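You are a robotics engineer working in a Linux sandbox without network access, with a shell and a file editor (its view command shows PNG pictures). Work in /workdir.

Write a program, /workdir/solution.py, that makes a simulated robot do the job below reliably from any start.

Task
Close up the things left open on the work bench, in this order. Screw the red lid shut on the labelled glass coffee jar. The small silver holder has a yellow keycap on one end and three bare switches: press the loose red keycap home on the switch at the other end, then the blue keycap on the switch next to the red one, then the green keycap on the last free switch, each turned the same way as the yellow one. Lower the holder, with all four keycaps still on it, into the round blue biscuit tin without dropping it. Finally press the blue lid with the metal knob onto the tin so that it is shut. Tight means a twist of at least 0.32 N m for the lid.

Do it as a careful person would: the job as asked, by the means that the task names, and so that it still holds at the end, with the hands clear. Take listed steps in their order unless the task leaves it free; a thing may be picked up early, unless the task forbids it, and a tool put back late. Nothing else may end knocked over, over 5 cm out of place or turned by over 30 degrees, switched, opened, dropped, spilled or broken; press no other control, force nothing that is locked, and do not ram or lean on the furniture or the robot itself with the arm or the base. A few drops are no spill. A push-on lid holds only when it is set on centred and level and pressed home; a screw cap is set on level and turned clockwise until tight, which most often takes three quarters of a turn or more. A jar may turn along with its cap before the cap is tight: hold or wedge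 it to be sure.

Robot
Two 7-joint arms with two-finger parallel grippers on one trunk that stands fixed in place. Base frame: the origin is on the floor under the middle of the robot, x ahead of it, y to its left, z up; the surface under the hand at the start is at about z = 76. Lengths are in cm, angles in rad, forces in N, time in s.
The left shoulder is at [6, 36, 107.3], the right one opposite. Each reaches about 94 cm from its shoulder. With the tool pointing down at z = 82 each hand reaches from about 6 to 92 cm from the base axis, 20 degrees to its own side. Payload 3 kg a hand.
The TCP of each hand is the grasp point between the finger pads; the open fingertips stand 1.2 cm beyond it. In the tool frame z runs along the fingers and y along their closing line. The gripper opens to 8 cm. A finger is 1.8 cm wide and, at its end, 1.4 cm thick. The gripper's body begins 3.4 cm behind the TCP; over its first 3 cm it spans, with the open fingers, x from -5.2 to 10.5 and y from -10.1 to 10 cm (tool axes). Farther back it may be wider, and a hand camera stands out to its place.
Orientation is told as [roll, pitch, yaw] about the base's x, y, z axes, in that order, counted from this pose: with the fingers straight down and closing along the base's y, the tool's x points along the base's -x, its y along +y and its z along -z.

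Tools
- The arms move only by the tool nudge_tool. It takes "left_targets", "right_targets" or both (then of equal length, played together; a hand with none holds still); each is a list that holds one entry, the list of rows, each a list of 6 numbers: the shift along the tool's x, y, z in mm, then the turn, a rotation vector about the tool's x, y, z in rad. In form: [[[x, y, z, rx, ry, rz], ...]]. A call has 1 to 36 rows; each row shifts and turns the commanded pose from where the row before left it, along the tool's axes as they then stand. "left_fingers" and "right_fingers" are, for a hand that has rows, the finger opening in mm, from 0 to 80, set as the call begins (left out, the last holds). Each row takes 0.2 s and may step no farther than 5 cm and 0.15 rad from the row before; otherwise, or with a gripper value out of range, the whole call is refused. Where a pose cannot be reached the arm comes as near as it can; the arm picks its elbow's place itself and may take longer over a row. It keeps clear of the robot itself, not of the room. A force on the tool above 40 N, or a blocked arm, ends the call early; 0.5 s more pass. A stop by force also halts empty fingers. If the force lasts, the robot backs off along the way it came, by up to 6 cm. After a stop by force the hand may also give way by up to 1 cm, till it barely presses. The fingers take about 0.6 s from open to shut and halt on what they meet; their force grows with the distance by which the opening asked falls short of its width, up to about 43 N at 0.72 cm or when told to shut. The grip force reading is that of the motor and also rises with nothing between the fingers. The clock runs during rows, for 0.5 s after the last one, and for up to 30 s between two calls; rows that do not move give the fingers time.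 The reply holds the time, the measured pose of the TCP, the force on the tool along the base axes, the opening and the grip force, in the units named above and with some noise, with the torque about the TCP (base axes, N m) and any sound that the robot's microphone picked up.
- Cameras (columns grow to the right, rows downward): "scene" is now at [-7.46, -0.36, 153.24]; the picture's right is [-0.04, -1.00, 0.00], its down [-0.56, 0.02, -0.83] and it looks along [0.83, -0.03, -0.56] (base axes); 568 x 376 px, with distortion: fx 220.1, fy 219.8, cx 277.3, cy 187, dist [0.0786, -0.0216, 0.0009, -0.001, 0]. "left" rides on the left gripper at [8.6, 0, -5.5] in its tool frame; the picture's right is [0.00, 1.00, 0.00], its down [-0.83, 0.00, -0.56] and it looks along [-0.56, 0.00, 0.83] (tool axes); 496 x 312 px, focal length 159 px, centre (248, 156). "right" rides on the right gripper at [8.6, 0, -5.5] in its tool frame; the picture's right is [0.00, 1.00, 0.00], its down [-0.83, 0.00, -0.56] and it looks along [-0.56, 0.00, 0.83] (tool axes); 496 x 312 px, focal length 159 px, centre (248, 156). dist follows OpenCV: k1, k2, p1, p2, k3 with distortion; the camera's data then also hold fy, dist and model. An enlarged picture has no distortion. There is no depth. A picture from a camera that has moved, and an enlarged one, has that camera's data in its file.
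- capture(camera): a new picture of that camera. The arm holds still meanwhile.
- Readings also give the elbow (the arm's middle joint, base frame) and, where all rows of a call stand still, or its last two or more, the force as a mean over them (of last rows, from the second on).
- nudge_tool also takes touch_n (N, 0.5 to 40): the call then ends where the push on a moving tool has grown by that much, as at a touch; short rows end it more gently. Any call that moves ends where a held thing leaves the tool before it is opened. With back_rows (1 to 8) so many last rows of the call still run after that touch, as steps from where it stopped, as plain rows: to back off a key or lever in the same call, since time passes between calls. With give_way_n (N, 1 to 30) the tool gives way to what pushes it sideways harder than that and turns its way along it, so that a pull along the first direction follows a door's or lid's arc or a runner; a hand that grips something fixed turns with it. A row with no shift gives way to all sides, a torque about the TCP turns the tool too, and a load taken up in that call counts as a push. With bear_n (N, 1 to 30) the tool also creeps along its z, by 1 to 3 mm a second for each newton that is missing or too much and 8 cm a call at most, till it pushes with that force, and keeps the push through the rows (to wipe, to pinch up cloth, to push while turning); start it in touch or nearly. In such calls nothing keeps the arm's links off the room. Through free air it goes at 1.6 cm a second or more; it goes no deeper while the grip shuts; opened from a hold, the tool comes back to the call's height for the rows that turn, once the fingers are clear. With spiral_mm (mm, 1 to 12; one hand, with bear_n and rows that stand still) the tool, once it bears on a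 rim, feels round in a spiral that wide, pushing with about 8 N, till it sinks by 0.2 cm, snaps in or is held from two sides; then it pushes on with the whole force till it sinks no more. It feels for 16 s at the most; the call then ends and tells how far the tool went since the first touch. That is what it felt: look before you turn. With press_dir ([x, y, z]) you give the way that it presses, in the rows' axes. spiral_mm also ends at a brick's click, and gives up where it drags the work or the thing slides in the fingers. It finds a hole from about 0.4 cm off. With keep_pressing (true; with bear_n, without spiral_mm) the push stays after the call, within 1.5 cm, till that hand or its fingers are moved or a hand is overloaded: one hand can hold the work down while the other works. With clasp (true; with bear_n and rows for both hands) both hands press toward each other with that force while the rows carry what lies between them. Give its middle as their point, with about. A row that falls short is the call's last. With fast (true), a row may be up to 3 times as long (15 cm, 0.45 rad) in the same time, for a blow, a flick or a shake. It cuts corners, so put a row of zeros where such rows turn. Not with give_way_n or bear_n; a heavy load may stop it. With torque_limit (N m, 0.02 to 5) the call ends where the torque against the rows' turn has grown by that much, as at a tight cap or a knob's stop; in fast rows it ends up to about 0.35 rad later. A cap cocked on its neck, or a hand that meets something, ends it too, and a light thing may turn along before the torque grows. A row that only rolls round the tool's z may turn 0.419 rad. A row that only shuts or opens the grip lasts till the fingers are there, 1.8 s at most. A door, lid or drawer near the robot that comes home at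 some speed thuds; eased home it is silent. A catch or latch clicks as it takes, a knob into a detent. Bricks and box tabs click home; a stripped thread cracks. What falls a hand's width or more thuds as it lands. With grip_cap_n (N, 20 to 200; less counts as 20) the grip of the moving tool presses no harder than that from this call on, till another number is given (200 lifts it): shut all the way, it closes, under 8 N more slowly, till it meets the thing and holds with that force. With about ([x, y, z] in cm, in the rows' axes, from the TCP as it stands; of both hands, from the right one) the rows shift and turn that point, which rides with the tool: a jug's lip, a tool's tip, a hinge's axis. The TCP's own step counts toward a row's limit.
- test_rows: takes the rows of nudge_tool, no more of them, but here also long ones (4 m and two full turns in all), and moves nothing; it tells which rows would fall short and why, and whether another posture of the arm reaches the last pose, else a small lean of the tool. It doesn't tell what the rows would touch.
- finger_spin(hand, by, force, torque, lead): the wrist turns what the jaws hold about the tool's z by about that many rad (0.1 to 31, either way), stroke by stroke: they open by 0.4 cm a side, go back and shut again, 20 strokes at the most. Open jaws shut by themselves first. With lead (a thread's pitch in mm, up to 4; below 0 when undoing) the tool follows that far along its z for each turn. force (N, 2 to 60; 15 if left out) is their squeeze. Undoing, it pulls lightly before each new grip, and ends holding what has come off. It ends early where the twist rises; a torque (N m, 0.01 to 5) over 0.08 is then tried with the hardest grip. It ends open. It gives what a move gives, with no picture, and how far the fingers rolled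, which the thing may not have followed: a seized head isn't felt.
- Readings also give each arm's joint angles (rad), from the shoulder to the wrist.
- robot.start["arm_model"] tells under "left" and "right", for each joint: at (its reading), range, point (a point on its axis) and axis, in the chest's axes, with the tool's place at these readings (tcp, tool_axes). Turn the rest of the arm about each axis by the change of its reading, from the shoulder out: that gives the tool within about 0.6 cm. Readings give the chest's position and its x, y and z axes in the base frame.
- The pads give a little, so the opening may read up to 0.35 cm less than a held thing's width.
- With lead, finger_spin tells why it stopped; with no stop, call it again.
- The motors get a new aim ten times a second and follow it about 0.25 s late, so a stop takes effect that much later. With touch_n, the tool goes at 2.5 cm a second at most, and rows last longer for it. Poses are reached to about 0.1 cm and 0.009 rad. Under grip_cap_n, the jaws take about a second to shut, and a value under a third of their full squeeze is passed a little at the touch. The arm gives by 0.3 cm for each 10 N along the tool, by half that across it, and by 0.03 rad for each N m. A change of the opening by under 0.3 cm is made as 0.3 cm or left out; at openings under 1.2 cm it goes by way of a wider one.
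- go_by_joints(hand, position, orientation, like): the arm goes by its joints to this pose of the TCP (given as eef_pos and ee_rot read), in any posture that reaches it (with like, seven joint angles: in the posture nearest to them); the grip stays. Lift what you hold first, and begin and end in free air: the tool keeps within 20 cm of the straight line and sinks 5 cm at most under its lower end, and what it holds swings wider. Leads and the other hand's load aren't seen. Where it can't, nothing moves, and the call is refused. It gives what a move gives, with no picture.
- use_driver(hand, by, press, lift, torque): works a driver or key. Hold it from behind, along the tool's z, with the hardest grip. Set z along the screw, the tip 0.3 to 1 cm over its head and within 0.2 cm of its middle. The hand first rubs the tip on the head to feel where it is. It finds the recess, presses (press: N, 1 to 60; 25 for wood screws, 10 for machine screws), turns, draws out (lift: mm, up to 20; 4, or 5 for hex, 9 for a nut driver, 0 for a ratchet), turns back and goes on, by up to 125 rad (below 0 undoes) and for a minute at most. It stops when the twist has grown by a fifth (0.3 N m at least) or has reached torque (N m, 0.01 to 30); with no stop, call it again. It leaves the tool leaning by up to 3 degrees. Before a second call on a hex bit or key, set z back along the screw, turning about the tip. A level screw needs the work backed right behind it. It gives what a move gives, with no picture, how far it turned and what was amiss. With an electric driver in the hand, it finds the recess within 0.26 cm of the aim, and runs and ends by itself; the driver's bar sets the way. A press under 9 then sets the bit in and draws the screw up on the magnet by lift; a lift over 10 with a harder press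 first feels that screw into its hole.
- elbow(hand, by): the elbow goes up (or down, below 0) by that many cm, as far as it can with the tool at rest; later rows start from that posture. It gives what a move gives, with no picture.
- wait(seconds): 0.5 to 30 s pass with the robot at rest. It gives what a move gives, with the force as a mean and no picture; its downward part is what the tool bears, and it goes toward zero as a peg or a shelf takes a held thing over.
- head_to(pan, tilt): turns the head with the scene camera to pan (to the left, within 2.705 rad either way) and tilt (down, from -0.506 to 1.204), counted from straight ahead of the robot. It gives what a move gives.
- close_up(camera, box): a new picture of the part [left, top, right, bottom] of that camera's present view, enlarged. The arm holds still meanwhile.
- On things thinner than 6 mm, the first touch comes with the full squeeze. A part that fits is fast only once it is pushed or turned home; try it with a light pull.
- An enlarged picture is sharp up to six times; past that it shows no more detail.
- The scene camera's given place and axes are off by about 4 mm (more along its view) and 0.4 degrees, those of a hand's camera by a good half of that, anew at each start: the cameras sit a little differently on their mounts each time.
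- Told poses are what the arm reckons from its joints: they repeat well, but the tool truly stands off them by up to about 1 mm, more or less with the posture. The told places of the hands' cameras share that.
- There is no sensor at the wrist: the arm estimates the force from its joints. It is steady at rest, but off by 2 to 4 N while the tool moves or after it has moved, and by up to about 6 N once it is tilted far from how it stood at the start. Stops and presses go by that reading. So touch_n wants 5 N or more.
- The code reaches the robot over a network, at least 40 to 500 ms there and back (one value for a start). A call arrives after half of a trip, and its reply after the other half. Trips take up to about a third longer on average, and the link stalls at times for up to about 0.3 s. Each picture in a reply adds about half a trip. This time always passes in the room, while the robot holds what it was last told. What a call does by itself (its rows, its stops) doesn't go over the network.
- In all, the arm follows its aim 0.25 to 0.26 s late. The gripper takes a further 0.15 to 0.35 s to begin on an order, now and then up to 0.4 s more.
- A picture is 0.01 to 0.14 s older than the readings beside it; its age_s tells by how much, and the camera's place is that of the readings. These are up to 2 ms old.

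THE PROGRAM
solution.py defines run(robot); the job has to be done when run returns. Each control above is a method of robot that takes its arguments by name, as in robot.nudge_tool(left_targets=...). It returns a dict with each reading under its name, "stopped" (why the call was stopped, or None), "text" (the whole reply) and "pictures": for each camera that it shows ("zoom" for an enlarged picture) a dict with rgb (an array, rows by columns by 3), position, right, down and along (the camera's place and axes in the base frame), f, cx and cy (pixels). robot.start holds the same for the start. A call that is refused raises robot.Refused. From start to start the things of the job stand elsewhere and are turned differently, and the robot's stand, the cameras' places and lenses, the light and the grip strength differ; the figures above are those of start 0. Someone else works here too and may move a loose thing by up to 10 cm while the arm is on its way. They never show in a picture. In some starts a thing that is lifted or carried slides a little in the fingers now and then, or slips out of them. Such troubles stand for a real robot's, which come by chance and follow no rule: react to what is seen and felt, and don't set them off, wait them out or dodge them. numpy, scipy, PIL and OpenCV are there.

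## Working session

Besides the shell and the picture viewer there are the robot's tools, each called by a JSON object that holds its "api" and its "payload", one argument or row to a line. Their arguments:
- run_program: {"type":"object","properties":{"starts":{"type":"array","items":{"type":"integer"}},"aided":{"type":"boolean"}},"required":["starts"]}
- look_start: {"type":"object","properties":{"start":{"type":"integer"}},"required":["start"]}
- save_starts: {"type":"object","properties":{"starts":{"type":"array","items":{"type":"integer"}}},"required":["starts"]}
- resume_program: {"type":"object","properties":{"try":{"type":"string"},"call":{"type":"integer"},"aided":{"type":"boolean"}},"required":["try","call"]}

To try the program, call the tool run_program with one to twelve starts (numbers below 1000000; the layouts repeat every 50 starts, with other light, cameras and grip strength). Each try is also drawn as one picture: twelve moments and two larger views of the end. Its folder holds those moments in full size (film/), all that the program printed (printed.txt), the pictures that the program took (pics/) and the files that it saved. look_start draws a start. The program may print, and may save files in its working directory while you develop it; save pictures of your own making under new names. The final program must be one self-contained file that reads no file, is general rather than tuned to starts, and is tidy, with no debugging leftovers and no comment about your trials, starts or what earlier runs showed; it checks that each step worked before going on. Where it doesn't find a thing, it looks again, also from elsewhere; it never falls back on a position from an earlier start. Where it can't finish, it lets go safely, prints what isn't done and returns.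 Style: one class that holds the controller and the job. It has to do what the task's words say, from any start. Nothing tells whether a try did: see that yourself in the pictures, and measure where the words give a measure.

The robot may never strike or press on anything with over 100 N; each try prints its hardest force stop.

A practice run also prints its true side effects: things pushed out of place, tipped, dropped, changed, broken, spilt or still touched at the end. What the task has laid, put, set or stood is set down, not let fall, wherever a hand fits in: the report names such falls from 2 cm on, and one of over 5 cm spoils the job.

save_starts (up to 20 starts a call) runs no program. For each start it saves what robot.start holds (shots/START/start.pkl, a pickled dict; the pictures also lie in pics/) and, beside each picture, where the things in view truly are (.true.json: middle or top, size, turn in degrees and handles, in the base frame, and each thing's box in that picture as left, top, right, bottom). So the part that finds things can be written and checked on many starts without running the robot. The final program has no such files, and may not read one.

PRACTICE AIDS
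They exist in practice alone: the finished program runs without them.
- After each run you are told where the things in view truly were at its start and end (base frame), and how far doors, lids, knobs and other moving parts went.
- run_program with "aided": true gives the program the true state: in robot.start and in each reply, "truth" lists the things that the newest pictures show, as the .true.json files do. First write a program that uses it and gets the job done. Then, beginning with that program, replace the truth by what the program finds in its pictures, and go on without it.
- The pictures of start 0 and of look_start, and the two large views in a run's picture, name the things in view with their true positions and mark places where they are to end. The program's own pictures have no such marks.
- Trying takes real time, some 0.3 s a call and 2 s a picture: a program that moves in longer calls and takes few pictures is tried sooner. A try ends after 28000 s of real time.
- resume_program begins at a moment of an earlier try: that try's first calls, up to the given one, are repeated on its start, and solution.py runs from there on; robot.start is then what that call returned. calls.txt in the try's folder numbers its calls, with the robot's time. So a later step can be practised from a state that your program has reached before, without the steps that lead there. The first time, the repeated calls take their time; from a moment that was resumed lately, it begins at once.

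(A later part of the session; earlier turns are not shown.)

```bash
cd /workdir && sed -n 520,900p job.py
```

```text
                twist = Rotation.from_matrix(axes.T @ tool_axes(pose)).as_rotvec()
                rows.append([*(10 * axes.T @ (pose - now)[:3]).tolist(), *twist.tolist()])
                now = pose
        rows += [[0.0] * 6] * max(rest, int(not rows))
        for first in range(0, len(rows), 36):
            targets = {hand + '_targets': [rows[first:first + 36]]}
            stopped = self.call('nudge_tool', **targets, **options)['stopped']
            if stopped:
                if 'arm was blocked' in stopped:
                    self.blocked.append((hand, now))
                self.aim[hand] = self.measured(hand)
                return False
        self.aim[hand] = now
        return True

    def move(self, hand, *path, **options):
        """A move through free air, which has to arrive with its load."""
        arrived = self.follow(hand, path, **options)
        self.check_hold(hand)
        if not arrived or np.linalg.norm(self.error(hand)[:3]) > 0.8:
            self.aim[hand] = self.measured(hand)
            raise Trouble(f'the {hand} hand did not get where it was sent')

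    def settle(self, hand, limit=0.06, tries=3):
        """Take out what is left between the hand's aim and its measured pose."""
        for _ in range(tries):
            aim, error = self.aim[hand].copy(), self.error(hand)
            if np.linalg.norm(error[:3] * [1, 1, 0.5]) < limit and np.linalg.norm(error[3:]) < 0.009:
                break
            self.move(hand, aim + 0.6 * error)
            self.aim[hand] = aim

    def set_fingers(self, hand, opening, rest=2):
        return self.follow(hand, [], fingers=opening, rest=rest)

    def lower(self, hand, z, step=0.25, touch=6):
        """Go down to z or to a touch; gives the height reached."""
        goal = self.aim[hand].copy()
        goal[2] = z
        self.follow(hand, [goal], step=step, touch_n=touch)
        return self.measured(hand)[2]

    def press(self, hand, depths):
        """Push down from a touch, deeper and deeper until it snaps; end with a light push."""
        touch = self.aim[hand].copy()
        touch[2] = self.measured(hand)[2]
        for depth in depths:
            self.follow(hand, [touch - depth * UP], step=0.1, rest=2)
            if self.snapped:
                break
        touch[2] = self.measured(hand)[2] - 0.15
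        self.follow(hand, [touch], step=0.2)
        return self.snapped

    def press_home(self, hand, top):
        """Press on a thing just let go of with the shut fingers, which touch it at the pose top."""
        self.move(hand, np.r_[self.aim[hand][:2], top[2] + 0.8, self.aim[hand][3:]], step=1.0)
        self.move(hand, top + 0.8 * UP, fingers=0, rest=4)
        self.follow(hand, [top - 0.1 * UP], step=0.15, rest=1)
        self.press(hand, (0.5, 0.8, 1.1))
        self.move(hand, top + 2.5 * UP, step=1.0)
        return self.snapped

    def is_gripping(self, hand, name):
        _, least, most, _ = HANDLING[name]
        return least < self.gap(hand) < most and self.state[hand + '_grasp_force'] > 2.5

    def check_hold(self, hand):
        if self.held[hand] and not self.is_gripping(hand, self.held[hand][0]):
            raise Trouble(f'the {self.held[hand][0]} slipped')

    def raise_elbow(self, hand):
        """Bring the elbow back up if it has drifted sideways."""
        across = heading(self.azimuth(hand, self.aim[hand]) + PI / 2)
        if abs((self.state[hand + '_elbow'] - self.shoulder[hand]) @ across) > 9:
            self.call('elbow', hand=hand, by=25)

    def park(self, hand):
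        """Take a hand out of the way, to its own side."""
        if not self.parked[hand]:
            self.travel(hand, PARKING[hand], alone=False)
            self.parked[hand] = True

    # ------------------------------------------------------------ planning

    def nearer_hand(self, place):
        return min(HANDS, key=lambda hand: np.linalg.norm(place[:3] - self.shoulder[hand]))

    def wrist(self, hand, pose):
        """The wrist's position at this pose, and the way from there out to the tool's axis."""
        along = tool_axes(pose)[:, 2]
        behind = pose[:3] - WRIST_BACK * along
        out = behind - self.shoulder[hand]
        out -= (out @ along) * along
        out /= np.linalg.norm(out)
        return behind - WRIST_OUT * out, out

    def slack(self, hand, pose):
        """How much reach is to spare at a pose; below 0 if the arm is not to go there."""
        wrist, out = self.wrist(hand, pose)
        axes = tool_axes(pose)
        twist = SIDE[hand] * np.arctan2(-out @ axes[:, 1], -out @ axes[:, 0])
        spare_twist = (TWIST[1] - TWIST[0]) / 2 - abs(wrap(twist - np.mean(TWIST)))
        distance = np.linalg.norm(wrist - self.shoulder[hand])
        apart = np.linalg.norm((pose - PARKING[OTHER[hand]])[:2])
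        return min(STRETCH - distance, distance - 22, 12 * spare_twist, apart - 30)

    @staticmethod
    def map_value(values, points):
        cells = (points[..., :2] - [MAP_X[0], MAP_Y[0]]) / CELL
        return ndimage.map_coordinates(values, np.moveaxis(cells, -1, 0), order=1, mode='nearest')

    def clearance(self, points, ignore=()):
        """The least distance from the points to the things and the clutter on the bench."""
        above = points[:, 2] - TABLE - CLUTTER_HEIGHT
        least = np.maximum(self.map_value(self.clutter, points), above).min()
        for name, place in self.places.items():
            if name in ignore:
                continue
            for shift, radius, height in BULK[name]:
                offset = points - place[:3] - shift * heading(place[3])
                beside = np.hypot(offset[:, 0], offset[:, 1]) - radius
                least = min(least, np.maximum(beside, offset[:, 2] - height).min())
        return least

    def wrist_points(self, hand, pose):
        """Points on the wrist and on the forearm, which rises from it toward the shoulder."""
        wrist, out = self.wrist(hand, pose)
        along = tool_axes(pose)[:, 2]
        points = wrist + WRIST_POINTS @ np.array([out, SIDE[hand] * np.cross(along, out), along])
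        rising = [0, 0, 0.55] - heading(self.azimuth(hand, wrist))
        return np.vstack([points + back * rising for back in (0, 5, 10)])

    def arm_points(self, hand, pose, opening):
        return np.vstack([pose[:3] + hand_points(opening) @ tool_axes(pose).T,
                          self.wrist_points(hand, pose)])

    @staticmethod
    def footprint(name, place):
        return np.vstack([place[:3] + shift * heading(place[3]) + ring(radius * part, 0, 20)
                          for shift, radius, _ in BULK[name] for part in (1, 0.6, 0.2)])

    def merit(self, hand, pose, name):
        """How well a hand can work at a pose on the named thing; below 0 if it cannot."""
        slack = self.slack(hand, pose)
        if slack < 0:
            return slack
        for other, blocked in self.blocked:
            if other == hand and np.linalg.norm(np.r_[(pose - blocked)[:2], 8 * wrap(pose - blocked)[3:]]) < 2.5:
                return -1.0
        ignore = [name]
        if name in CAPS and pose[2] > TABLE + DECK + 0.7 and abs(np.sin(pose[3] - self.places['holder'][3])) < 0.3:
            ignore.append('holder')     # the fingers straddle the row of switches
        room = self.clearance(self.arm_points(hand, pose, HANDLING[name][0]), ignore) - 0.45
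        return room if room < 0 else min(min(room, 1.5) + 0.3 * min(slack, 6), 4 * room, 2 * slack)

    def is_clear(self, hand, pose, opening):
        """Whether the arm and its load can pass through a pose."""
        least_slack = min(-1.5, self.slack(hand, self.aim[hand]) - 1)
        points, margin = self.arm_points(hand, pose, opening), 1.0
        if self.held[hand]:
            name, (shift, height, yaw, _), _ = self.held[hand]
            centre = pose[:3] - shift * heading(pose[3] - yaw) - [0, 0, height]
            points, margin = np.vstack([points, self.footprint(name, np.r_[centre, pose[3] - yaw])]), 0.4
        return self.clearance(points) > margin and self.slack(hand, pose) > least_slack

    def travel(self, hand, goal, alone=True, **options):
        """Go to a pose by a clear way: an empty hand passes over everything, a load is carried low."""
        if alone:
            self.park(OTHER[hand])
        self.raise_elbow(hand)
        start, goal = self.aim[hand].copy(), self.unwound(hand, goal)
        opening = max(self.opening[hand], options.get('fingers', 0))
        lead, heights = [], np.array([0, 1, 2, 3.5, 5, 7, 10, 14, 18, 22])
        if not self.held[hand] and np.linalg.norm((goal - start)[:2]) > 6:
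            heights += max(0, TABLE + OVER_ALL - max(start[2], goal[2]))
        if self.held[hand] and self.held[hand][0] in CAPS and goal[2] > start[2] + 1:
            # A keycap is pinched only lightly, so it rises late and has not far to fall.
            poses = between(start, np.r_[goal[:2], start[2], goal[3:]], 1.0, 0.1)
            poses = list(takewhile(lambda pose: self.is_clear(hand, pose, opening), poses))
            lead = poses[-3:-2]
        for first in [*lead, start]:
            across = np.cross((goal - first)[:3], [0, 0, 1])
            across = np.r_[across / (np.linalg.norm(across) + 1e-6), 0, 0, 0]
            for more, detour in product(heights, (0, 4, -4, 8, -8, 13, -13)):
                path = [first.copy(), (first + goal) / 2 + detour * across, goal.copy()]
                for pose in path:
                    levels = np.arange(max(first[2], goal[2]) + more, pose[2], -1.0)
                    reachable = (z for z in levels if self.slack(hand, np.r_[pose[:2], z, pose[3:]]) > -1)
                    pose[2] = next(reachable, pose[2])
                poses = [path[0], *between(path[0], path[1], 1.5, 0.15),
                         *between(path[1], path[2], 1.5, 0.15)]
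                if all(self.is_clear(hand, pose, opening) for pose in poses):
                    self.move(hand, first, *path, goal, **options)
                    return self.settle(hand, limit=0.2, tries=2)
        raise Trouble(f'no clear way for the {hand} hand')

    def grips(self, name, bold=False):
        """The (merit, hand, grip) by which a thing can be taken where it is, best first.

        Bold grips lean or come askew, so they reach farther and pass closer to other things.
        """
        place = self.places[name]
        if name in CAPS:
            turns = (0, 2) if self.tilt[name] == ON_SIDE else range(4)
            gap = DECK - SWITCH_TOP if place[2] > TABLE + 1 else 0
            grips = [low_grip(0, gap, turn * PI / 2 + skew, pitch)
                     for turn in turns for skew in SKEWS for pitch in LEANS if not bold]
        elif name == 'holder':
            ways = (((0, -4.4, 4.4), (0, -0.5, 0.5), (0, -0.26, 0.5)) if bold else
                    ((0, -2.2, 2.2), (0,), (0, 0.26, -0.26)))
            grips = [low_grip(shift, 0.55, yaw + skew, pitch)
                     for shift, skew, pitch in product(*ways) for yaw in (0, PI)]
        else:
            height = {'red lid': 2.0, 'blue lid': 3.2, 'jar': JAR_RIM - (0.2 if self.lid_on else 0.7)}[name]
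            grips = [(0, height, yaw, pitch)
                     for yaw in np.arange(24) * PI / 12 for pitch in ((-0.45, 0.45) if bold else (0,))]
        options = [(self.merit(hand, pose_on(place, grip), name), hand, grip)
                   for hand in HANDS for grip in grips]
        return self.ranked(name, options)

    @staticmethod
    def ranked(name, options, least=0.0):
        """The workable (merit, hand, grip), best first; plain grips count for more."""
        def rank(option):
            merit, _, (shift, _, yaw, pitch) = option
            askew = (1.5 * abs(np.sin(yaw)) + 0.5 * abs(np.sin(2 * yaw))) * (name in (*CAPS, 'holder'))
            return 0.2 * abs(shift) + abs(pitch) * (8 if name in CAPS else 1) + askew - merit

        return sorted((option for option in options if option[0] >= least), key=rank)

    @contextmanager
    def imagined(self, name, place):
        """Plan as if a thing stood at another place."""
        before = dict(self.places)
        self.places[name] = place
        try:
            yield
        finally:
            self.places = before

    def is_free(self, name, place, margin=1.0):
        points = self.footprint(name, place)
        return (self.map_value(self.table_edge, points).min() > 2
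                and self.clearance(points, [name]) > margin)

    def free_places(self, name, start, turns=(0,)):
        """Free places for a thing on the table, the nearest to start first."""
        steps = np.arange(-24, 25, 1.5)
        changes = np.array(list(product(steps, steps, [0], turns)))
        effort = np.hypot(changes[:, 0], changes[:, 1]) + 3 * np.abs(changes[:, 3])
        for change in changes[np.argsort(effort)][:2500]:
            place = np.r_[start[:2], TABLE, start[3]] + change
            if self.is_free(name, place, 1.2 if name == 'jar' else 2.5):
                yield place

    # ------------------------------------------------------------ handling

    def fetch(self, name, choose):
        """Take a thing once a look from over it confirms its place; choose() gives (hand, grip)."""
        opening, _, _, hover = HANDLING[name]
        for count in range(12):
            hand, grip = choose()
            expected, tilt = self.places[name].copy(), self.tilt[name]
            self.travel(hand, pose_on(expected, grip) + hover * UP, fingers=opening, rest=2)
            self.look(hand, name)
            change = self.places[name] - expected
            if (np.linalg.norm(change[:3]) < 1.2 and abs(wrap(change[3])) < 0.2 and self.tilt[name] == tilt
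                    and self.merit(hand, pose_on(self.places[name], grip), name) > -0.25):
                if self.take(hand, name, grip):
                    to_carry = name in CAPS and expected[2] < TABLE + 1 and tilt == 0 and not grip[3]
                    if not to_carry or count > 4 or self.sits_well(hand, grip):
                        return hand, squared(name, grip)
                    self.put_back(hand)
                self.look(hand, name)
        raise Trouble(f'the {name} cannot be taken')

    def take(self, hand, name, grip):
        """Go down on a thing from the hovering pose and grip it; back there if that fails."""
        pose = pose_on(self.places[name], grip)
        over = pose.copy()
        over[2] = self.aim[hand][2]
        self.move(hand, over)
        short = 0.35 if name in CAPS else 0.0
        if self.lower(hand, pose[2] + short, step=0.45, touch=9) < pose[2] + short + 0.3:
            self.settle(hand)
            if name in CAPS:
                self.pinch_keycap(hand, name, pose)
            else:
                self.set_fingers(hand, 0, rest=5)
            if self.is_gripping(hand, name):
                self.held[hand] = (name, squared(name, grip), self.places.pop(name))
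                return True
            self.set_fingers(hand, HANDLING[name][0], rest=3)
        self.move(hand, over, step=1.2, rest=1)
        return False

    def pinch_keycap(self, hand, cap, pose):
        """A keycap tapers and holds only at its lowest edge: pinch it lightly, tips on the ground."""
        self.set_fingers(hand, 19.5)
        for depth in (0.3, 0.55, 0.8):
            self.follow(hand, [pose - depth * UP], step=0.12, rest=1)
            if self.error(hand)[2] < -0.12:
                break
        pose = pose.copy()
        pose[2] = self.measured(hand)[2] - 0.04
        self.follow(hand, [pose], rest=1)
        for opening in (14.5, 11, 7.5) if self.tilt[cap] is None else (14.5,):
            if not self.is_gripping(hand, cap) or opening == 14.5:
                self.set_fingers(hand, opening, rest=3)
        self.pinched_at = (self.measured(hand) - pose)[:3] @ heading(pose[3])
        self.follow(hand, [pose + 0.55 * UP], step=0.25, rest=2)

    def sits_well(self, hand, grip):
        """A keycap shifts when it is pinched askew, and stays put once it lies flat against one pad."""
        if abs(np.sin(2 * grip[2])) > 0.1:
            return False
        slide, roll = self.keycap_in_hand(hand)
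        return abs(roll) > 0.05 and abs(slide) < 0.1

    def put_back(self, hand):
        _, grip, place = self.held[hand]
        self.lower(hand, self.aim[hand][2] - 0.4, step=0.15)
        self.let_go(hand, np.r_[place[:3], self.aim[hand][3] - grip[2]])

    def open_hand(self, hand, place=None):
        """Open the fingers; what they held is then taken to be at the place given."""
        (name, _, origin), self.held[hand] = self.held[hand], None
        if place is not None:
            self.places[name] = place
        if name == 'jar':
            self.jar_moved += place - origin
        self.set_fingers(hand, HANDLING[name][0], rest=3)

    def let_go(self, hand, place=None):
        self.open_hand(hand, place)
        self.move(hand, self.aim[hand] + 4.0 * UP, step=1.2, rest=1)

    def set_down(self, hand, place):
        """Carry the held thing low over the table to a place, and stand it there."""
        name, grip, _ = self.held[hand]
        pose = pose_on(place, grip)
        self.travel(hand, pose + 0.5 * UP, step=1.5, turn=0.1)
        self.lower(hand, pose[2] + (0.05 if name in CAPS else -0.4), step=0.15)
        self.let_go(hand, place)

    def plan_move(self, name, good, turns, wanted=None):
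        """The (hand, grip, place) that relocate needs, or None."""
        plain, bold = self.grips(name), self.grips(name, bold=True)
        for options in filter(None, [plain + bold] if wanted else [plain, bold]):
            for place in self.free_places(name, wanted() if wanted else self.places[name], turns):
                for _, hand, grip in options:
                    pose = pose_on(place, squared(name, grip))
                    if self.slack(hand, pose) >= 0 and self.merit(hand, pose, name) >= 0:
                        with self.imagined(name, place):
                            if good():
                                return hand, grip, place
                        break
        return None

    def relocate(self, name, good, turns=(0,), wanted=None):
        """Move a thing to the free place, nearest to its own or to wanted(), at which good() holds."""
        plan = {}

        def choose():
            plan['move'] = self.plan_move(name, good, turns, wanted)
            if not plan['move']:
                raise Trouble(f'no way to move the {name} to a better place')
            return plan['move'][:2]

        if name != 'jar' and not self.plan_move(name, good, turns):
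            self.clear_way(name, good, turns)
        hand, _ = self.fetch(name, choose)
        self.set_down(hand, plan['move'][2])
        self.look(hand, name)

    def clear_way(self, name, good, turns):
        """Stand aside the holder and the jar, as far as they keep a thing from being moved."""
        def is_apart():
            return np.linalg.norm((self.places['holder'] - self.places[name])[:2]) > 12
```

```bash
cd /workdir && sed -n 900,1300p job.py
```

```text
        def margin():
            hand, grip, place = move
            merit = min(1.0, self.merit(hand, pose_on(self.places[name], grip), name),
                        self.merit(hand, pose_on(place, squared(name, grip)), name))
            with self.imagined(name, place):
                return merit if merit >= 0 and self.is_free(name, place, 2.5) and good() else -1

        with self.imagined('jar', NOWHERE):
            move = self.plan_move(name, good, turns)
            possible = move and margin()
        if move:
            self.relocate('jar', lambda: margin() >= possible)
        elif name in CAPS and not is_apart():
            self.relocate('holder', lambda: is_apart() and self.holder_is_handy(0.5), HOLDER_TURNS)
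            if not self.plan_move(name, good, turns):
                self.clear_way(name, good, turns)

    def make_room(self, options, things=('jar',)):
        """If just one of these things leaves no (merit, ...) in options(), stand it well aside."""
        def best():
            return max((merit for merit, *_ in options()), default=-1.0)

        for name in things:
            if name in self.places and best() < 0:
                with self.imagined(name, NOWHERE):
                    possible = best()
                if possible >= 0:
                    self.relocate(name, lambda: best() >= min(possible, 1.5))

    # ------------------------------------------------------------- the jar

    def close_jar(self):
        if not self.lid_on:
            hand = self.put_lid_on()
            self.run_lid_down(hand)
        self.tighten_lid()
        self.snapped = False

    def put_lid_on(self):
        """Take the red lid and slip it over the jar's neck."""
        def workable(spare=0.0):
            over_jar = np.r_[self.places['jar'][:2], TABLE + 20]
            return [(hand, grip) for merit, hand, grip in self.grips('red lid') if merit >= spare
                    and self.slack(hand, np.r_[over_jar, self.azimuth(hand, over_jar), 0, 0]) > 2 * spare]

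        def choose():
            if not workable():
                raise Trouble('no hand reaches both the red lid and the jar')
            return workable()[0]

        if not workable():
            self.relocate('jar', lambda: bool(workable(1.3)))
        hand, grip = self.fetch('red lid', choose)
        for attempt in range(8):
            if attempt % 2 == 0:
                self.look_into_jar(hand)
                offset = self.lid_offset(hand)
            jar = self.places['jar']
            yaw = self.azimuth(hand, jar) + max(SIDE[hand] * np.array(TWIST)) - 0.3
            nudge = 0.14 * heading(attempt * PI / 4 + yaw) * (attempt % 2)
            rim = np.r_[jar[:3] + nudge + [0, 0, JAR_RIM + grip[1]], yaw, 0, 0]
            rim[:3] -= tool_axes(rim) @ offset
            self.travel(hand, rim + 0.9 * UP, step=2.5)
            self.settle(hand)
            seat = rim[2] - JAR_RIM + LID_SEAT
            reached = self.lower(hand, seat - 0.3, touch=5)
            if reached > seat + 0.6:
                reached = self.coax_lid(hand, seat)
            self.check_hold(hand)
            if reached < seat + 0.6:
                return hand
            self.move(hand, self.aim[hand] + 1.0 * UP, step=0.5)
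        raise Trouble('the red lid does not go over the neck')

    def look_into_jar(self, hand):
        """Find the jar's mouth with the hand's camera straight over it."""
        for _ in range(4):
            jar = self.places['jar'].copy()
            views = [np.r_[jar[:3] + 7 * heading(yaw) + [0, 0, JAR_RIM + 5.5], yaw, 0, 0]
                     for yaw in self.aim[hand][3] + np.arange(-12, 12) * PI / 12]
            views = [self.unwound(hand, view) for view in views if self.slack(hand, view) > 0]
            if not views:
                raise Trouble('the jar is out of reach')
            self.travel(hand, max(views, key=lambda view: view[3]), step=3, rest=2)
            self.look(hand, 'jar')
            if np.linalg.norm(self.places['jar'][:2] - jar[:2]) < 1.5:
                return
        raise Trouble('the jar is not where it was seen')

    def coax_lid(self, hand, seat):
        """Turn the lid to and fro under a light push, so that it drops off the rim."""
        pose = self.aim[hand] - 0.15 * UP
        self.follow(hand, [pose, pose - 0.6 * TURN, pose - 0.05 * TURN], turn=0.08)
        if self.error(hand)[2] < -0.09:
            return self.measured(hand)[2]
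        return self.lower(hand, seat - 0.3, touch=5)

    def run_lid_down(self, hand):
        """Turn the lid clockwise through the wrist's range, pushing so that the jar stays."""
        pose = self.aim[hand].copy()
        pose[2] = self.measured(hand)[2] - 0.45
        end = pose - 0.3 * UP
        end[3] = self.azimuth(hand, pose) + min(SIDE[hand] * np.array(TWIST)) + 0.65
        self.follow(hand, [pose], step=0.15)
        if self.error(hand)[2] > -0.15:
            raise Trouble('the red lid does not rest on the jar')
        before = self.measured(hand)[2]
        self.follow(hand, [end], turn=0.14)
        end = self.aim[hand].copy()
        end[2] = self.measured(hand)[2]
        if end[2] > before - 0.08:
            self.follow(hand, [pose + 0.3 * UP], turn=0.14)
            raise Trouble('the thread does not take the red lid')
        self.follow(hand, [end], step=0.2)
        self.lid_on, self.lid_turn = True, pose[3] - end[3]
        self.places['jar'] = np.r_[end[:2], TABLE, 0]
        self.let_go(hand)

    @staticmethod
    def side_pose(place, approach):
        """The pose of a hand that holds the jar's waist, coming level along approach."""
        return np.r_[place[:3] - heading(approach) + [0, 0, JAR_WAIST], approach + PI, 1.5, 0]

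    def plan_brace(self, hand):
        """The nearest place where the other hand can hold the jar while this one turns the lid."""
        helper, jar = OTHER[hand], self.places['jar']
        for place in [jar, *self.free_places('jar', jar)]:
            if not 62 < np.linalg.norm((place[:3] - self.shoulder[helper])[:2]) < 86:
                continue
            for swing in (0.35, 0.55, 0.15):
                approach = self.azimuth(helper, place) + SIDE[helper] * swing
                pose = self.side_pose(place, approach)
                body = np.vstack([hand_points(80), ring(5.3, -20), ring(5.3, -26)])
                body = pose[:3] + body @ tool_axes(pose).T
                lane = np.vstack([body - back * heading(approach) for back in (0, 2.5, 5, 7.5)])
                if self.clearance(lane, ['jar']) < 0.5:
                    continue
                for yaw in (approach, approach + PI):
                    ends = [np.r_[place[:3] + [0, 0, JAR_RIM], yaw + end, 0, 0] for end in (-0.5, 0.5)]
                    if all(self.slack(hand, end) > 0 for end in ends):
                        return place, approach, yaw
        return None

    def tighten_lid(self):
        """Hold the jar with one hand and turn the lid with the other until it is tight."""
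        plan = {}

        def choose():
            jar = self.places['jar']
            for hand in sorted(HANDS, key=lambda h: np.linalg.norm(jar[:3] - self.shoulder[h])):
                options = [grip for _, h, grip in self.grips('jar') if h == hand]
                plan['brace'] = options and self.plan_brace(hand)
                if plan['brace']:
                    plan['stays'] = plan['brace'][0] is jar
                    yaw = plan['brace'][2] + 0.5 - jar[3]
                    return hand, min(options, key=lambda grip: abs(wrap(grip[2] - yaw)))
            raise Trouble('no room to hold the jar')

        hand, grip = self.fetch('jar', choose)
        place, approach, yaw = plan['brace']
        if plan['stays']:
            place = self.held[hand][2]
        else:
            pose = pose_on(place, grip)
            self.travel(hand, pose + 0.7 * UP, step=1.5)
            self.lower(hand, pose[2] - 0.4, step=0.15)
            self.check_hold(hand)
        self.open_hand(hand, place)
        first = np.r_[self.aim[hand][:3], yaw + 0.5, 0, 0]
        self.move(hand, first)
        self.brace_jar(OTHER[hand], place, approach)
        self.twist_tight(hand, self.aim[hand].copy())
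        self.jar_moved[3] = -np.clip(self.lid_turn - THREAD, 0, 0.6)    # the jar has turned by the excess
        self.release_jar()
        self.move(hand, self.aim[hand] + 4 * UP)
        self.return_jar()

    def brace_jar(self, hand, place, approach):
        pose = self.side_pose(place, approach)
        back = pose - np.r_[7.5 * heading(approach), 0, 0, 0]
        posture = SIDE_POSTURE.copy()
        posture[0] -= SIDE[hand] * self.azimuth(hand, place)
        highs = [back - np.r_[away * heading(approach), 0, 0, 0] + up * UP
                 for away, up in ((10, 17), (6, 15), (16, 17), (10, 22), (20, 22))]
        parking = self.aim[hand].copy(), self.state[hand + '_joint angles']
        self.swing_to(hand, highs, posture)
        self.bracing = (hand, back, self.aim[hand].copy(), *parking)
        self.move(hand, back + 7 * UP, fingers=80)
        if not self.follow(hand, [back, pose], step=0.5, touch_n=12):
            raise Trouble('the hand met something on its way to the jar')
        self.set_fingers(hand, 0, rest=5)
        if not 6.9 < self.gap(hand) < 7.8:
            raise Trouble('the jar is not held at its waist')

    def swing_to(self, hand, poses, posture):
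        """Change the arm's posture in free air, going to the first pose that it can."""
        for pose in poses:
            angles = Rotation.from_matrix(tool_axes(pose) @ DOWN).as_euler('xyz')
            with suppress(self.robot.Refused):
                self.call('go_by_joints', hand=hand, position=pose[:3].tolist(),
                          orientation=angles.tolist(), like=[float(q) for q in posture])
                self.aim[hand] = self.measured(hand)
                return
        raise Trouble(f'the {hand} arm cannot change its posture')

    def twist_tight(self, hand, first):
        """Turn stroke by stroke until the twist stops the hand twice running."""
        for _ in range(10):
            self.set_fingers(hand, 0, rest=4)
            if not 6.0 < self.gap(hand) < 6.9:
                raise Trouble('the red lid is not between the fingers')
            end, stops, tight = first - TURN, [], False
            while not tight and len(stops) < 4 and not self.follow(hand, [end], turn=0.04, torque_limit=0.7):
                stops.append(self.aim[hand][3])
                tight = len(stops) > 1 and stops[-2] - stops[-1] < 0.15
            self.lid_turn += first[3] - self.aim[hand][3]
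            self.set_fingers(hand, 80, rest=3)
            if tight:
                return
            self.move(hand, first)
        raise Trouble('the red lid does not come tight')

    def release_jar(self):
        hand, back, high, parking, posture = self.bracing
        self.set_fingers(hand, 80, rest=4)
        if self.aim[hand][2] < back[2] + 6:
            self.follow(hand, [back, back + 7 * UP], step=1.5)
        self.follow(hand, [high])
        self.swing_to(hand, [parking + up * UP for up in (0, 3, -3, 6)], posture)
        self.bracing, self.parked[hand] = None, True

    def return_jar(self):
        """Stand the jar back as it was found, if it had to be moved or has turned with its lid."""
        if np.linalg.norm(self.jar_moved[:2]) > 2.0 or abs(self.jar_moved[3]) > 0.3:
            self.relocate('jar', lambda: True, wanted=lambda: self.places['jar'] - self.jar_moved)

    # --------------------------------------------------------- the keycaps

    def seat(self, cap):
        """The place of a keycap once it is home on its switch."""
        holder = self.places['holder']
        return np.r_[holder[:3] + SWITCH[cap] * heading(holder[3]) + [0, 0, CAP_SEAT],
                     holder[3] + self.legend_turn]

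    def fitting_grips(self, cap):
        """The (merit, hand, grip) that can set a keycap on its switch, fingers across the row."""
        grips = [(0, TIP, yaw - self.legend_turn, 0) for yaw in (0, PI)]
        options = [(self.merit(hand, pose_on(self.seat(cap), grip), cap), hand, grip)
                   for hand in HANDS for grip in grips]
        return [option for option in options if option[0] >= 0]

    def useful_grips(self, cap, least=0.0):
        """The grips that take a keycap where it lies and can then fit it or tip it up, best first."""
        place, options = self.places[cap], []
        if self.tilt[cap] == 0:
            for (merit, hand, grip), (more, other, fitting) in product(self.grips(cap), self.fitting_grips(cap)):
                if hand == other and abs(wrap(grip[2] - fitting[2])) < PI / 4 and not grip[3]:
                    options.append((min(merit, more), hand, grip))
        elif self.tilt[cap]:
            for hand, turn in product(HANDS, (0, 2) if self.tilt[cap] == ON_SIDE else range(4)):
                grips = [low_grip(0, 0, turn * PI / 2, pitch) for pitch in TIPPING[::1 if turn else -1]]
                if np.cos(place[3] + turn * PI / 2 - self.azimuth(hand, place)) < 0.4:
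                    merit = min(self.merit(hand, pose_on(place, grip), cap) for grip in grips)
                    options.append((merit, hand, grips[0]))
        return self.ranked(cap, options, least)

    def holder_is_handy(self, least=0.0):
        loose = [cap for cap in CAPS if cap not in self.fitted]
        return (all(any(option[0] >= least for option in self.fitting_grips(cap)) for cap in loose)
                and any(option[0] >= least for option in self.packing_grips()))

    def arrange_holder(self):
        """Bring the holder to where all that is left to do on it can be done."""
        if not self.holder_is_handy():
            self.make_room(lambda: self.grips('holder'))
            self.relocate('holder', lambda: self.holder_is_handy(1.3), HOLDER_TURNS)

    def fit_keycap(self, cap):
        def choose():
            options = self.useful_grips(cap)
            if not options:
                raise Trouble(f'the {cap} lies awkwardly')
            return options[0][1:]

        for _ in range(12):
            if self.snapped:
                self.snapped = False
                self.fitted.append(cap)
                del self.places[cap]
                return
            self.inspect(cap)
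            if self.places[cap][2] < TABLE + 1:
                self.arrange_holder()
            self.make_room(lambda: self.useful_grips(cap))
            if not self.useful_grips(cap):
                self.make_room(lambda: self.grips(cap), ('jar', *(set(CAPS) - {cap})))
                self.relocate(cap, lambda: self.tilt[cap] is None or bool(self.useful_grips(cap, 1.0)),
                              turns=np.arange(-4, 4) * PI / 4)
                continue
            hand, grip = self.fetch(cap, choose)
            if self.tilt[cap]:
                self.tip_keycap(hand, grip)
                continue
            if self.snapped:    # one that lay on its switch can go home as it is pinched
                self.put_back(hand)
            else:
                self.lay_on_switch(hand, cap, grip)
            self.press_home(hand, pose_on(self.seat(cap), (0, CAP_HEIGHT + TIP, *grip[2:])))
        raise Trouble(f'the {cap} does not snap on')

    def tip_keycap(self, hand, grip):
        """Roll a toppled keycap over by a quarter turn: from its top to its side, from there upright."""
        place = self.held[hand][2]
        pose = pose_on(place, low_grip(0, 0, grip[2], sum(TIPPING) - grip[3]))
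        self.move(hand, self.aim[hand] + 0.7 * UP, pose + 1.2 * UP, step=0.5, turn=0.08)
        self.lower(hand, pose[2] + 0.1, step=0.15)
        self.let_go(hand, place)

    def lay_on_switch(self, hand, cap, grip):
        self.hover_over_switch(hand, cap, grip)
        slide, _ = self.keycap_in_hand(hand)
        pose = pose_on(self.seat(cap), grip)
        pose[:3] += heading(pose[3]) * (self.pinched_at + slide)
        self.move(hand, pose + 0.6 * UP, step=1.0, rest=1)
        self.settle(hand, limit=0.04, tries=6)
        self.follow(hand, [pose - 0.25 * UP], step=0.15, rest=1)
        self.held[hand], self.places[cap] = None, self.seat(cap) - [0, 0, CAP_SEAT - SWITCH_TOP, 0]
        self.set_fingers(hand, 26, rest=3)

    def hover_over_switch(self, hand, cap, grip):
        for _ in range(4):
            expected = self.seat(cap)
            pose = pose_on(expected, grip)
            if self.merit(hand, pose, cap) < -0.25:
                raise Trouble('the holder stands awkwardly')
            self.travel(hand, pose + 1.6 * UP, step=1.5, turn=0.1, rest=2)
            self.look(hand, 'holder')
            change = self.seat(cap) - expected
            if np.linalg.norm(change[:2]) < 1.0 and abs(wrap(change[3])) < 0.2:
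                return
        raise Trouble('the holder is not where it was seen')

    # ------------------------------------------------------------- the tin

    def packing_pose(self, yaw):
        """The hand's pose with the holder's edge on the tin's floor.

        The palm is wider than the tin, so the hand rolls until one end of it dips inside,
        and it pitches so that the camera clears the rim.
        """
        tin = self.places['tin']
        centre = tin[:3] - 1.8 * heading(yaw) + 3.6 * heading(yaw + PI / 2)
        return np.r_[centre + [0, 0, TIN_FLOOR + 2.6], yaw, 0.26, 0.385]

    def best_packing(self, hand):
        """The (merit, pose) of the best way for a hand into the tin."""
        options = []
        for yaw in np.arange(24) * PI / 12:
            pose = self.packing_pose(yaw)
            level = pose * [1, 1, 1, 1, 1, 0] + 10 * UP
            room = min(self.clearance(self.wrist_points(hand, pose)),
                       self.clearance(self.arm_points(hand, pose, 58), ['tin', 'holder']))
            slack = min(self.slack(hand, pose), self.slack(hand, level))
            options.append((min(room - 1.5, 0.5 * slack), pose))
        return max(options, key=lambda option: option[0])

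    def packing_grips(self):
        """The (merit, hand, grip) by which the holder can be taken and lowered into the tin."""
        options = []
        for hand, yaw in product(HANDS, (0, PI)):
            grip = (-1.2 * np.cos(yaw), 2.0, yaw, 0.26)
            tin = self.places['tin']
            if np.linalg.norm((tin[:3] - self.shoulder[hand])[:2]) < 78:
                options.append((self.merit(hand, pose_on(self.places['holder'], grip), 'holder'),
                                hand, grip))
        return self.ranked('holder', options)

    def look_into_tin(self, hand):
        for _ in range(3):
            tin = self.places['tin'].copy()
            views = [np.r_[tin[:3] + 4 * heading(yaw) + [0, 0, TIN_RIM + 13], yaw, 0, 0]
                     for yaw in np.arange(12) * PI / 6]
            views = [self.unwound(hand, view) for view in views]
            view = max(views, key=lambda view: min(self.slack(hand, view), 3)
                       - abs(view[3] - self.aim[hand][3]))
            self.travel(hand, view, rest=2)
            seen = self.look(hand, 'tin')
            if np.linalg.norm(self.places['tin'][:2] - tin[:2]) < 1.5:
                return seen
        raise Trouble('the tin is not where it was seen')

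    def holder_is_in_tin(self):
        """Whether all four keycaps are to be seen inside the tin."""
        view = self.look_into_tin(self.nearer_hand(self.places['tin']))
        inside = self.places['tin'][:3] + [0, 0, TIN_FLOOR + CAP_SEAT + CAP_HEIGHT]
        return all(0.2 < blob(view, hue(cap), inside, 9.3)[0] < 8 for cap in SWITCH)

    def pack_holder(self):
        if self.holder_is_in_tin():
            self.packed = True
```

```bash
cd /workdir && sed -n 1300,1670p job.py
```

```text
            self.packed = True
            self.places.pop('holder', None)
            return
        if self.packed:
            raise Trouble('the holder does not show its four keycaps in the tin')
        self.arrange_holder()

        def choose():
            options = self.packing_grips()
            if not options:
                raise Trouble('the holder stands awkwardly')
            return options[0][1:]

        hand, _ = self.fetch('holder', choose)
        for _ in range(5):
            tin = self.places['tin'].copy()
            merit, pose = self.best_packing(hand)
            if merit < -0.7:
                raise Trouble('the tin is out of reach')
            outward = np.r_[heading(pose[3] + PI / 2), 0, 0, 0]
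            entry = pose - 0.9 * outward + 5.0 * UP
            over = entry - 1.0 * outward + 4.6 * UP
            self.travel(hand, over * [1, 1, 1, 1, 1, 0], step=2, turn=0.1, rest=2)
            self.look(hand, 'tin')
            if np.linalg.norm(self.places['tin'][:2] - tin[:2]) < 0.25:
                break
        else:
            raise Trouble('the tin is not where it was seen')
        self.move(hand, over, turn=0.08)
        self.settle(hand)
        self.follow(hand, [entry, pose - 0.6 * UP], step=0.3, touch_n=6)
        self.check_hold(hand)
        if self.measured(hand)[2] > pose[2] + 0.8:
            self.follow(hand, [entry, over], step=1.0)
            self.move(hand, over * [1, 1, 1, 1, 1, 0])
            raise Trouble('the holder did not get down to the floor of the tin')
        self.held[hand] = None
        self.packed = True
        for opening in (44, 50):
            self.set_fingers(hand, opening, rest=3)
        self.move(hand, entry, over, step=1.0)
        self.move(hand, over * [1, 1, 1, 1, 0, 0] + 2 * UP)
        self.pack_holder()

    def shut_tin(self):
        def choose():
            tin = self.places['tin']
            for _, hand, grip in self.grips('blue lid'):
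                if self.merit(hand, pose_on(np.r_[tin[:2], TABLE + TIN_SEAT, 0], grip), 'blue lid') > 0.2:
                    return hand, grip
            raise Trouble('no hand reaches both the blue lid and the tin')

        self.look_into_tin(choose()[0])
        hand, grip = self.fetch('blue lid', choose)
        for nudge in (np.zeros(3), *ring(0.25, 0, 6)):
            place = np.r_[self.places['tin'][:3] + nudge + [0, 0, TIN_SEAT], 0]
            seat, self.snapped = pose_on(place, grip), False
            self.travel(hand, seat + 2.4 * UP, step=2)
            self.settle(hand)
            reached = self.lower(hand, seat[2] - 0.2, step=0.2)
            self.check_hold(hand)
            if reached < seat[2] + 0.45 and self.press(hand, (0.4, 0.8)):
                self.open_hand(hand, place)
                if not self.press_home(hand, pose_on(place, (0, KNOB_TOP + TIP, *grip[2:]))):
                    raise Trouble('the blue lid does not hold')
                return
            self.move(hand, self.aim[hand] + 2.0 * UP, step=0.7)
        raise Trouble('the blue lid does not go onto the tin')

    # ------------------------------------------------------------- cameras

    def view(self, hand, picture, load=True):
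        """The view in a picture just taken by a hand's camera; with load, what it holds is blanked."""
        view = corrected({'eye': np.array(picture['position']), 'axes': camera_axes(picture), 'f': picture['f'],
                          'centre': np.array([picture['cx'], picture['cy']]) - 0.5}, self.mount_error[hand])
        pose, half = self.measured(hand), self.gap(hand) / 2
        covers = [list(product([1.9], (-20, 20), (-3.9, -9)))]
        covers += [[(x, side * (half + out), z) for x in (-1, 1) for out, z in FINGER_PROFILE] for side in (-1, 1)]
        if load and self.held[hand]:
            name, grip, _ = self.held[hand]
            body = np.vstack([[shift, 0, 0] + ring(radius, z) for shift, radius, height in BULK[name]
                              for z in (-0.1, height + 0.2)])
            on_thing = pose_on(np.zeros(4), grip)
            covers.append((body - on_thing[:3]) @ tool_axes(on_thing))
        view['tone'] = np.log(cv2.GaussianBlur(picture['rgb'].astype(np.float32), (0, 0), 0.6) + 4) - self.cast[hand]
        covered = np.zeros(view['tone'].shape[:2], np.uint8)
        for cover in covers:
            at = np.clip(pixels(view, pose[:3] + cover @ tool_axes(pose).T), -3e4, 3e4)
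            cv2.fillConvexPoly(covered, cv2.convexHull(at.astype(np.int32)), 1)
        view['tone'][covered > 0] = np.nan
        return view

    def capture(self, hand):
        return self.view(hand, self.call('capture', camera=hand)['pictures'][hand])

    def zoom(self, hand, centre, radius, load=True):
        """An enlarged view of a ball of this centre and radius."""
        pose, lens = self.measured(hand), self.robot.start['pictures'][hand]
        offset, axes = self.mount[hand]
        x, y, z = axes.T @ (tool_axes(pose).T @ (centre - pose[:3]) - offset)
        height, width = lens['rgb'].shape[:2]
        half = np.array([width / height, 1]) * np.clip(radius * lens['f'] / max(z, 1), height / 12, height / 2)
        middle = np.array([lens['cx'], lens['cy']]) + lens['f'] * np.array([x, y]) / max(z, 1)
        middle = np.clip(middle, half, [width, height] - half)
        box = [int(round(value)) for value in (*(middle - half), *(middle + half))]
        return self.view(hand, self.call('close_up', camera=hand, box=box)['pictures']['zoom'], load)

    def overview(self, hand):
        """Views of the bench from above, with the hand turned and shifted between them."""
        near, far = ((56, 17), (54, 40)) if hand == 'left' else ((58, -4), (56, -22))
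        shift, views = 5 * (self.overviews > 0) * heading(2.4 * self.overviews), []
        for (x, y), height, turn in ((far, 30, 0), (far, 30, 2.7), (near, 24, 2.9),
                                     (near, 24, 1.45), (near, 24, 0), (near, 24, -1.45)):
            self.travel(hand, np.r_[shift + [x, y, TABLE + height], -SIDE[hand] * turn, 0, 0], rest=2)
            views.append(self.capture(hand))
        return views

    def low_views(self, hand):
        """Views from close over a free spot amid the work, the hand turning about its axis."""
        small = [place for name, place in self.places.items() if name in (*CAPS, 'holder', 'red lid')]
        middle = np.mean(small or list(self.places.values()), axis=0)[:2]
        spots = sorted(product(range(-16, 17, 2), range(-24, 25, 2), (6, 9, 13, 21)),
                       key=lambda spot: np.hypot(spot[0], spot[1]) + 6 * spot[2])
        for x, y, height in spots:
            spot = np.r_[middle + [x, y], TABLE + height]
            poses = [np.r_[spot, self.azimuth(hand, spot) + SIDE[hand] * twist, 0, 0]
                     for twist in np.linspace(TWIST[1] - 0.3, TWIST[0] + 0.3, 10)]
            if all(self.slack(hand, pose) > 0 and self.is_clear(hand, pose, 80) for pose in poses):
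                for pose in poses[::3]:
                    self.travel(hand, pose, rest=3)
                    yield self.capture(hand)
                return

    def calibrate(self, hand, views):
        """Work out afresh how a hand's camera sits and takes colours; gives the views thus corrected."""
        cast = colour_cast(views[:6])
        views = [corrected({**view, 'tone': view['tone'] - cast}, -self.mount_error[hand]) for view in views]
        self.cast[hand] += cast
        self.mount_error[hand] = mount_error(views)
        return [corrected(view, self.mount_error[hand]) for view in views]

    def survey(self):
        """Calibrate the hands' cameras and find everything that the job still needs."""
        views = {hand: self.calibrate(hand, self.overview(hand)) for hand in HANDS}
        self.find_things([*views['left'], *views['right']])
        for hand in HANDS[::-1]:
            self.calibrate(hand, [*views[hand], *self.low_views(hand)])

    def look_around(self):
        self.find_things([view for hand in HANDS for view in self.overview(hand)])

    def find_things(self, views):
        """Take the things' rough places, and the map of what else is on the bench, from views."""
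        self.overviews += 1
        self.places, plane = {}, grid(MAP_X, MAP_Y, TABLE, FINE)
        bare = self.map_table(views)
        reach = np.min([np.linalg.norm((plane - self.shoulder[hand])[..., :2], axis=2) for hand in HANDS], axis=0)
        allowed = (self.map_value(self.table_edge, plane) > 0) & (reach < 90)
        found = {name: search(views, LOOKS[name], allowed)
                 for name in ('jar', 'shut jar', 'red lid', 'tin', 'blue lid')}
        self.lid_on = self.lid_on or found['shut jar'][0] > max(found['red lid'][0], 0.45)
        self.places = {name: place for name, (_, place) in found.items()}
        shut_jar = self.places.pop('shut jar')
        if self.lid_on:
            self.places['jar'] = shut_jar
            del self.places['red lid']
        if not self.packed:
            holder = self.places['holder'] = search(views, LOOKS['holder'], allowed, np.arange(36) * PI / 18)[1]
            along, across = (abs((plane - holder[:3]) @ heading(holder[3] + turn)) for turn in (0, PI / 2))
            for cap in set(CAPS) - set(self.fitted):
                score, self.places[cap] = search(views, LOOKS[cap], allowed)
                raised, place = search(views, LOOKS['raised ' + cap], (along < 6) & (across < 2.2))
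                if raised > score:
                    self.places[cap] = place + [0, 0, SWITCH_TOP, 0]
        self.map_clutter(bare)
        with suppress(Trouble):     # the jar is measured again before it is used
            self.look_into_jar(self.nearer_hand(self.places['jar']))

    def map_table(self, views):
        """Map how far each point is from the table's edge; gives where its wood lies bare."""
        plane = grid(MAP_X, MAP_Y, TABLE, CELL)
        seen = [blur(colour(sample(view, pixels(view, plane)), 'wood'), 0.8) for view in views]
        bare = np.sort(np.nan_to_num(seen), axis=0)[-2:].mean(axis=0) > 0.7
        cells = np.argwhere(large_parts(ndimage.binary_opening(bare, np.ones((5, 5))), 400)).astype(np.int32)
        table = cv2.fillConvexPoly(np.zeros(bare.shape, np.uint8), cv2.convexHull(cells[:, ::-1].copy()), 1)
        self.table_edge = CELL * ndimage.distance_transform_edt(table)
        return bare

    def map_clutter(self, bare):
        """Map how far each point is from the things that are not the job's."""
        plane, other = grid(MAP_X, MAP_Y, TABLE, CELL), (self.table_edge > 1.5) & ~bare
        for name, place in self.places.items():
            for shift, radius, _ in BULK[name]:
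                other &= np.linalg.norm((plane - place[:3] - shift * heading(place[3]))[..., :2], axis=2) > radius + 1
        other = ndimage.binary_opening(other, np.ones((3, 3)))
        other = ndimage.binary_fill_holes(ndimage.binary_closing(other, np.ones((7, 7))))
        self.clutter = CELL * ndimage.distance_transform_edt(~large_parts(other, 30)) - 0.4

    def outline(self, name):
        if name == 'jar' and self.lid_on:
            return OUTLINES['shut jar']
        if name == 'holder':
            return OUTLINES[name] + [(KEYCAP + [x, 0, CAP_SEAT], hue(cap))
                                     if cap in self.fitted or cap not in CAPS else (SWITCH_BODY + [x, 0, 0], 'dark')
                                     for cap, x in SWITCH.items()]
        return OUTLINES[name]

    def look(self, hand, name):
        """Measure the place of a thing that is near the hand and about where it is taken to be."""
        height, radius, least = SIGHT[name]
        view = self.zoom(hand, self.places[name][:3] + [0, 0, height], radius)
        if name in CAPS:
            self.make_out_keycap(view, name)
            return view
        turns = (0, 0.1, -0.1) if name == 'holder' else None
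        quality, pose = locate(view, self.outline(name), self.places[name], turns)
        eased, other = fit_outline(view, self.outline(name), pose, (0, 1, 2), 0.25)
        if np.linalg.norm((other - pose)[:3]) < 0.45:     # allow for an error in the camera's height
            quality = max(quality, eased)
        if quality < least or name == 'holder' and not self.shows_a_keycap(view, pose):
            raise Trouble(f'the {name} is not where it was')
        self.places[name] = pose[:4]
        return view

    def shows_a_keycap(self, view, holder):
        """Whether one of the fitted keycaps is where a holder at this pose would have it."""
        for cap in ('yellow keycap', *self.fitted):
            spot = placed(np.array([SWITCH[cap], 0, 2.6]), holder)
            area, middle = blob(view, hue(cap), spot, 1.8)
            if area > 0.4 and np.linalg.norm(middle - spot) < 0.75:
                return True
        return False

    def make_out_keycap(self, view, cap):
        """Find a keycap's place and whether it stands, lies on its side or top, or lies anyhow."""
        place = self.places[cap].copy()
        area, middle = blob(view, hue(cap), place[:3] + [0, 0, 0.55], 3.2)
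        if not 1.2 < area < 7:
            raise Trouble(f'the {cap} is not where it was')
        place[:2], raised = middle[:2], place[2] > TABLE + 1
        for neighbour in set(SWITCH) - {cap} if raised else ():
            view['tone'][ndimage.binary_dilation(colour(view['tone'], hue(neighbour)) > 0.5, iterations=4)] = np.nan
        quality, pose = max((locate(view, [(KEYCAP, name)], place, (0, 0.4, -0.4, 0.8))
                             for name in ([hue(cap)] if raised else [hue(cap), '-wood'])), key=lambda fit: fit[0])
        scores = read_letter(view, cap, pose)
        if quality > SIGHT[cap][2] and scores.max() > 0.7:
            tilt, pose[3] = 0.0, wrap(pose[3] + scores.argmax() * PI / 2)
        else:
            (quality, pose), tilt = max(((locate(view, [(toppled_keycap(tilt), hue(cap))], place, turns), tilt)
                                         for tilt, turns in ((PI, (0, 0.4, -0.4, 0.8)),
                                                             (ON_SIDE, tuple(np.arange(12) * PI / 6)))),
                                        key=lambda fit: fit[0][0])
            if quality < 0.68 or raised:
                tilt, pose = None, place
        if raised and (tilt is None or abs(np.sin(2 * (pose[3] - self.places['holder'][3]))) > 0.5):
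            tilt, pose[3] = None, self.places['holder'][3]
        self.places[cap], self.tilt[cap] = pose[:4], tilt

    def read_legend(self, hand):
        """See which way the yellow keycap is turned on the holder."""
        holder = self.places['holder']
        pose = np.r_[holder[:3] + SWITCH['yellow keycap'] * heading(holder[3]) + [0, 0, CAP_SEAT], holder[3], 0, 0]
        scores = read_letter(self.zoom(hand, pose[:3] + [0, 0, 0.5], 2.0), 'yellow keycap', pose, leeway=0.6)
        if scores.max() < 0.6:
            raise Trouble('the yellow keycap cannot be read')
        self.legend_turn = scores.argmax() * PI / 2

    def inspect(self, name, then=lambda hand: None):
        """Go over a thing to measure it, from another side if it cannot be made out."""
        place, (opening, _, _, hover) = self.places[name], HANDLING[name]
        options = []
        for hand, turn, more, pitch in product(HANDS, range(8), (0, 3, 7, 13), LEANS):
            pose = self.unwound(hand, pose_on(place, (0, SIGHT[name][0] + hover + more, turn * PI / 4, pitch)))
            if self.slack(hand, pose) > 0 and self.is_clear(hand, pose, opening):
                eye = pose[:3] + tool_axes(pose) @ self.mount[hand][0]
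                hidden = self.clearance(np.linspace(place[:3] + [0, 0, 1], eye, 10), [name]) < 0.5
                effort = 2 * self.parked[hand] + 0.3 * abs(pose[3] - self.aim[hand][3])
                end_on = abs(np.cos(turn * PI / 4)) * (name == 'holder')
                options.append((more + 20 * (hidden + abs(pitch)) + effort + 2 * end_on, hand, pose))
        why = Trouble(f'the {name} is out of reach')
        for _, hand, pose in sorted(options, key=lambda option: option[0])[:3]:
            self.travel(hand, pose, fingers=opening, rest=2)
            try:
                self.look(hand, name)
                return then(hand)
            except Trouble as trouble:
                why = trouble
        raise why

    def in_hand(self, hand, points, radius, free):
        """Fit the held thing's outline: the quality, its offset in the tool's axes, and its roll."""
        name, grip, _ = self.held[hand]
        pose, found = self.measured(hand), np.zeros(6)
        meant, level = pose[:3] - [0, 0, grip[1]], Rotation.from_euler('z', pose[3]).as_matrix()
        view = self.zoom(hand, meant + [0, 0, SIGHT[name][0]], radius, load=False)
        view.update(eye=(view['eye'] - meant) @ level, axes=level.T @ view['axes'])
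        for values, reach in ((free, 0.25), ((*free, 1), 0.08)):     # the fingers nearly fix its y
            quality, found = fit_outline(view, [(points, hue(name))], found, values, reach * radius)
        return quality, DOWN @ found[:3], found[5]

    def lid_offset(self, hand):
        quality, offset, _ = self.in_hand(hand, RED_LID, 5.0, (0, 2))
        return offset * [1, 0, 0] if quality > 0.6 else np.zeros(3)

    def keycap_in_hand(self, hand):
        """How far the held keycap has slid along the tool's x, and its roll."""
        points = KEYCAP + 0.054 * (KEYCAP[:, 2:] > 0.5) * heading(PI / 2 - self.held[hand][1][2])
        quality, offset, roll = self.in_hand(hand, points, 1.8, (0, 2, 5))
        if quality < 0.55:
            return 0.0, 0.0
        slide = offset[0] + 0.5 * offset[2] - self.pinched_at
        return slide - np.clip(0.6 * slide, -0.2, 0.2), roll    # one picture tells the distance only roughly

    # ------------------------------------------------------------- the job

    def recover(self):
        """Stand down what is held, let go and rise clear."""
        if self.bracing:
            self.release_jar()
        for hand in HANDS:
            if self.held[hand]:
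                name, _, origin = self.held[hand]
                try:
                    self.check_hold(hand)
                    self.set_down(hand, next(self.free_places(name, origin), origin))
                except Trouble:
                    self.held[hand] = None
                    self.places.setdefault(name, origin)
            if not self.parked[hand]:
                self.set_fingers(hand, max(self.opening[hand], min(80, 10 * self.gap(hand) + 12)), rest=3)
                pose = self.aim[hand].copy()
                pose[2] = max(pose[2], TABLE + 22)
                self.follow(hand, [pose, pose * [1, 1, 1, 1, 0, 0]], step=2)

    def attempt(self, step, tries):
        """Do a step, finding the things anew before each further try; False if no try works."""
        for count in range(tries):
            try:
                if count:
                    self.recover()
                    (self.look_around if count % 2 else self.survey)()
                step()
                return True
            except Exception as why:    # whatever went wrong, let go and look again
                print('trouble:', why)
        return False

    def run(self):
        steps = [('finding the things', self.survey, 3),
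                 ('reading the yellow keycap', lambda: self.inspect('holder', self.read_legend), 5),
                 ('screwing the jar shut', self.close_jar, 6),
                 *[(f'fitting the {cap}', lambda cap=cap: self.fit_keycap(cap), 12) for cap in CAPS],
                 ('lowering the holder into the tin', self.pack_holder, 6),
                 ('shutting the tin', self.shut_tin, 6),
                 ('standing the jar back', self.return_jar, 3)]
        while steps and self.attempt(*steps[0][1:]):
            print('done:', steps.pop(0)[0])
        self.attempt(self.finish, 2)
        for name, _, _ in steps:
            print('not done:', name)

    def finish(self):
        self.recover()
        for hand in HANDS:
            self.park(hand)


def run(robot):
    BenchJob(robot).run()
```

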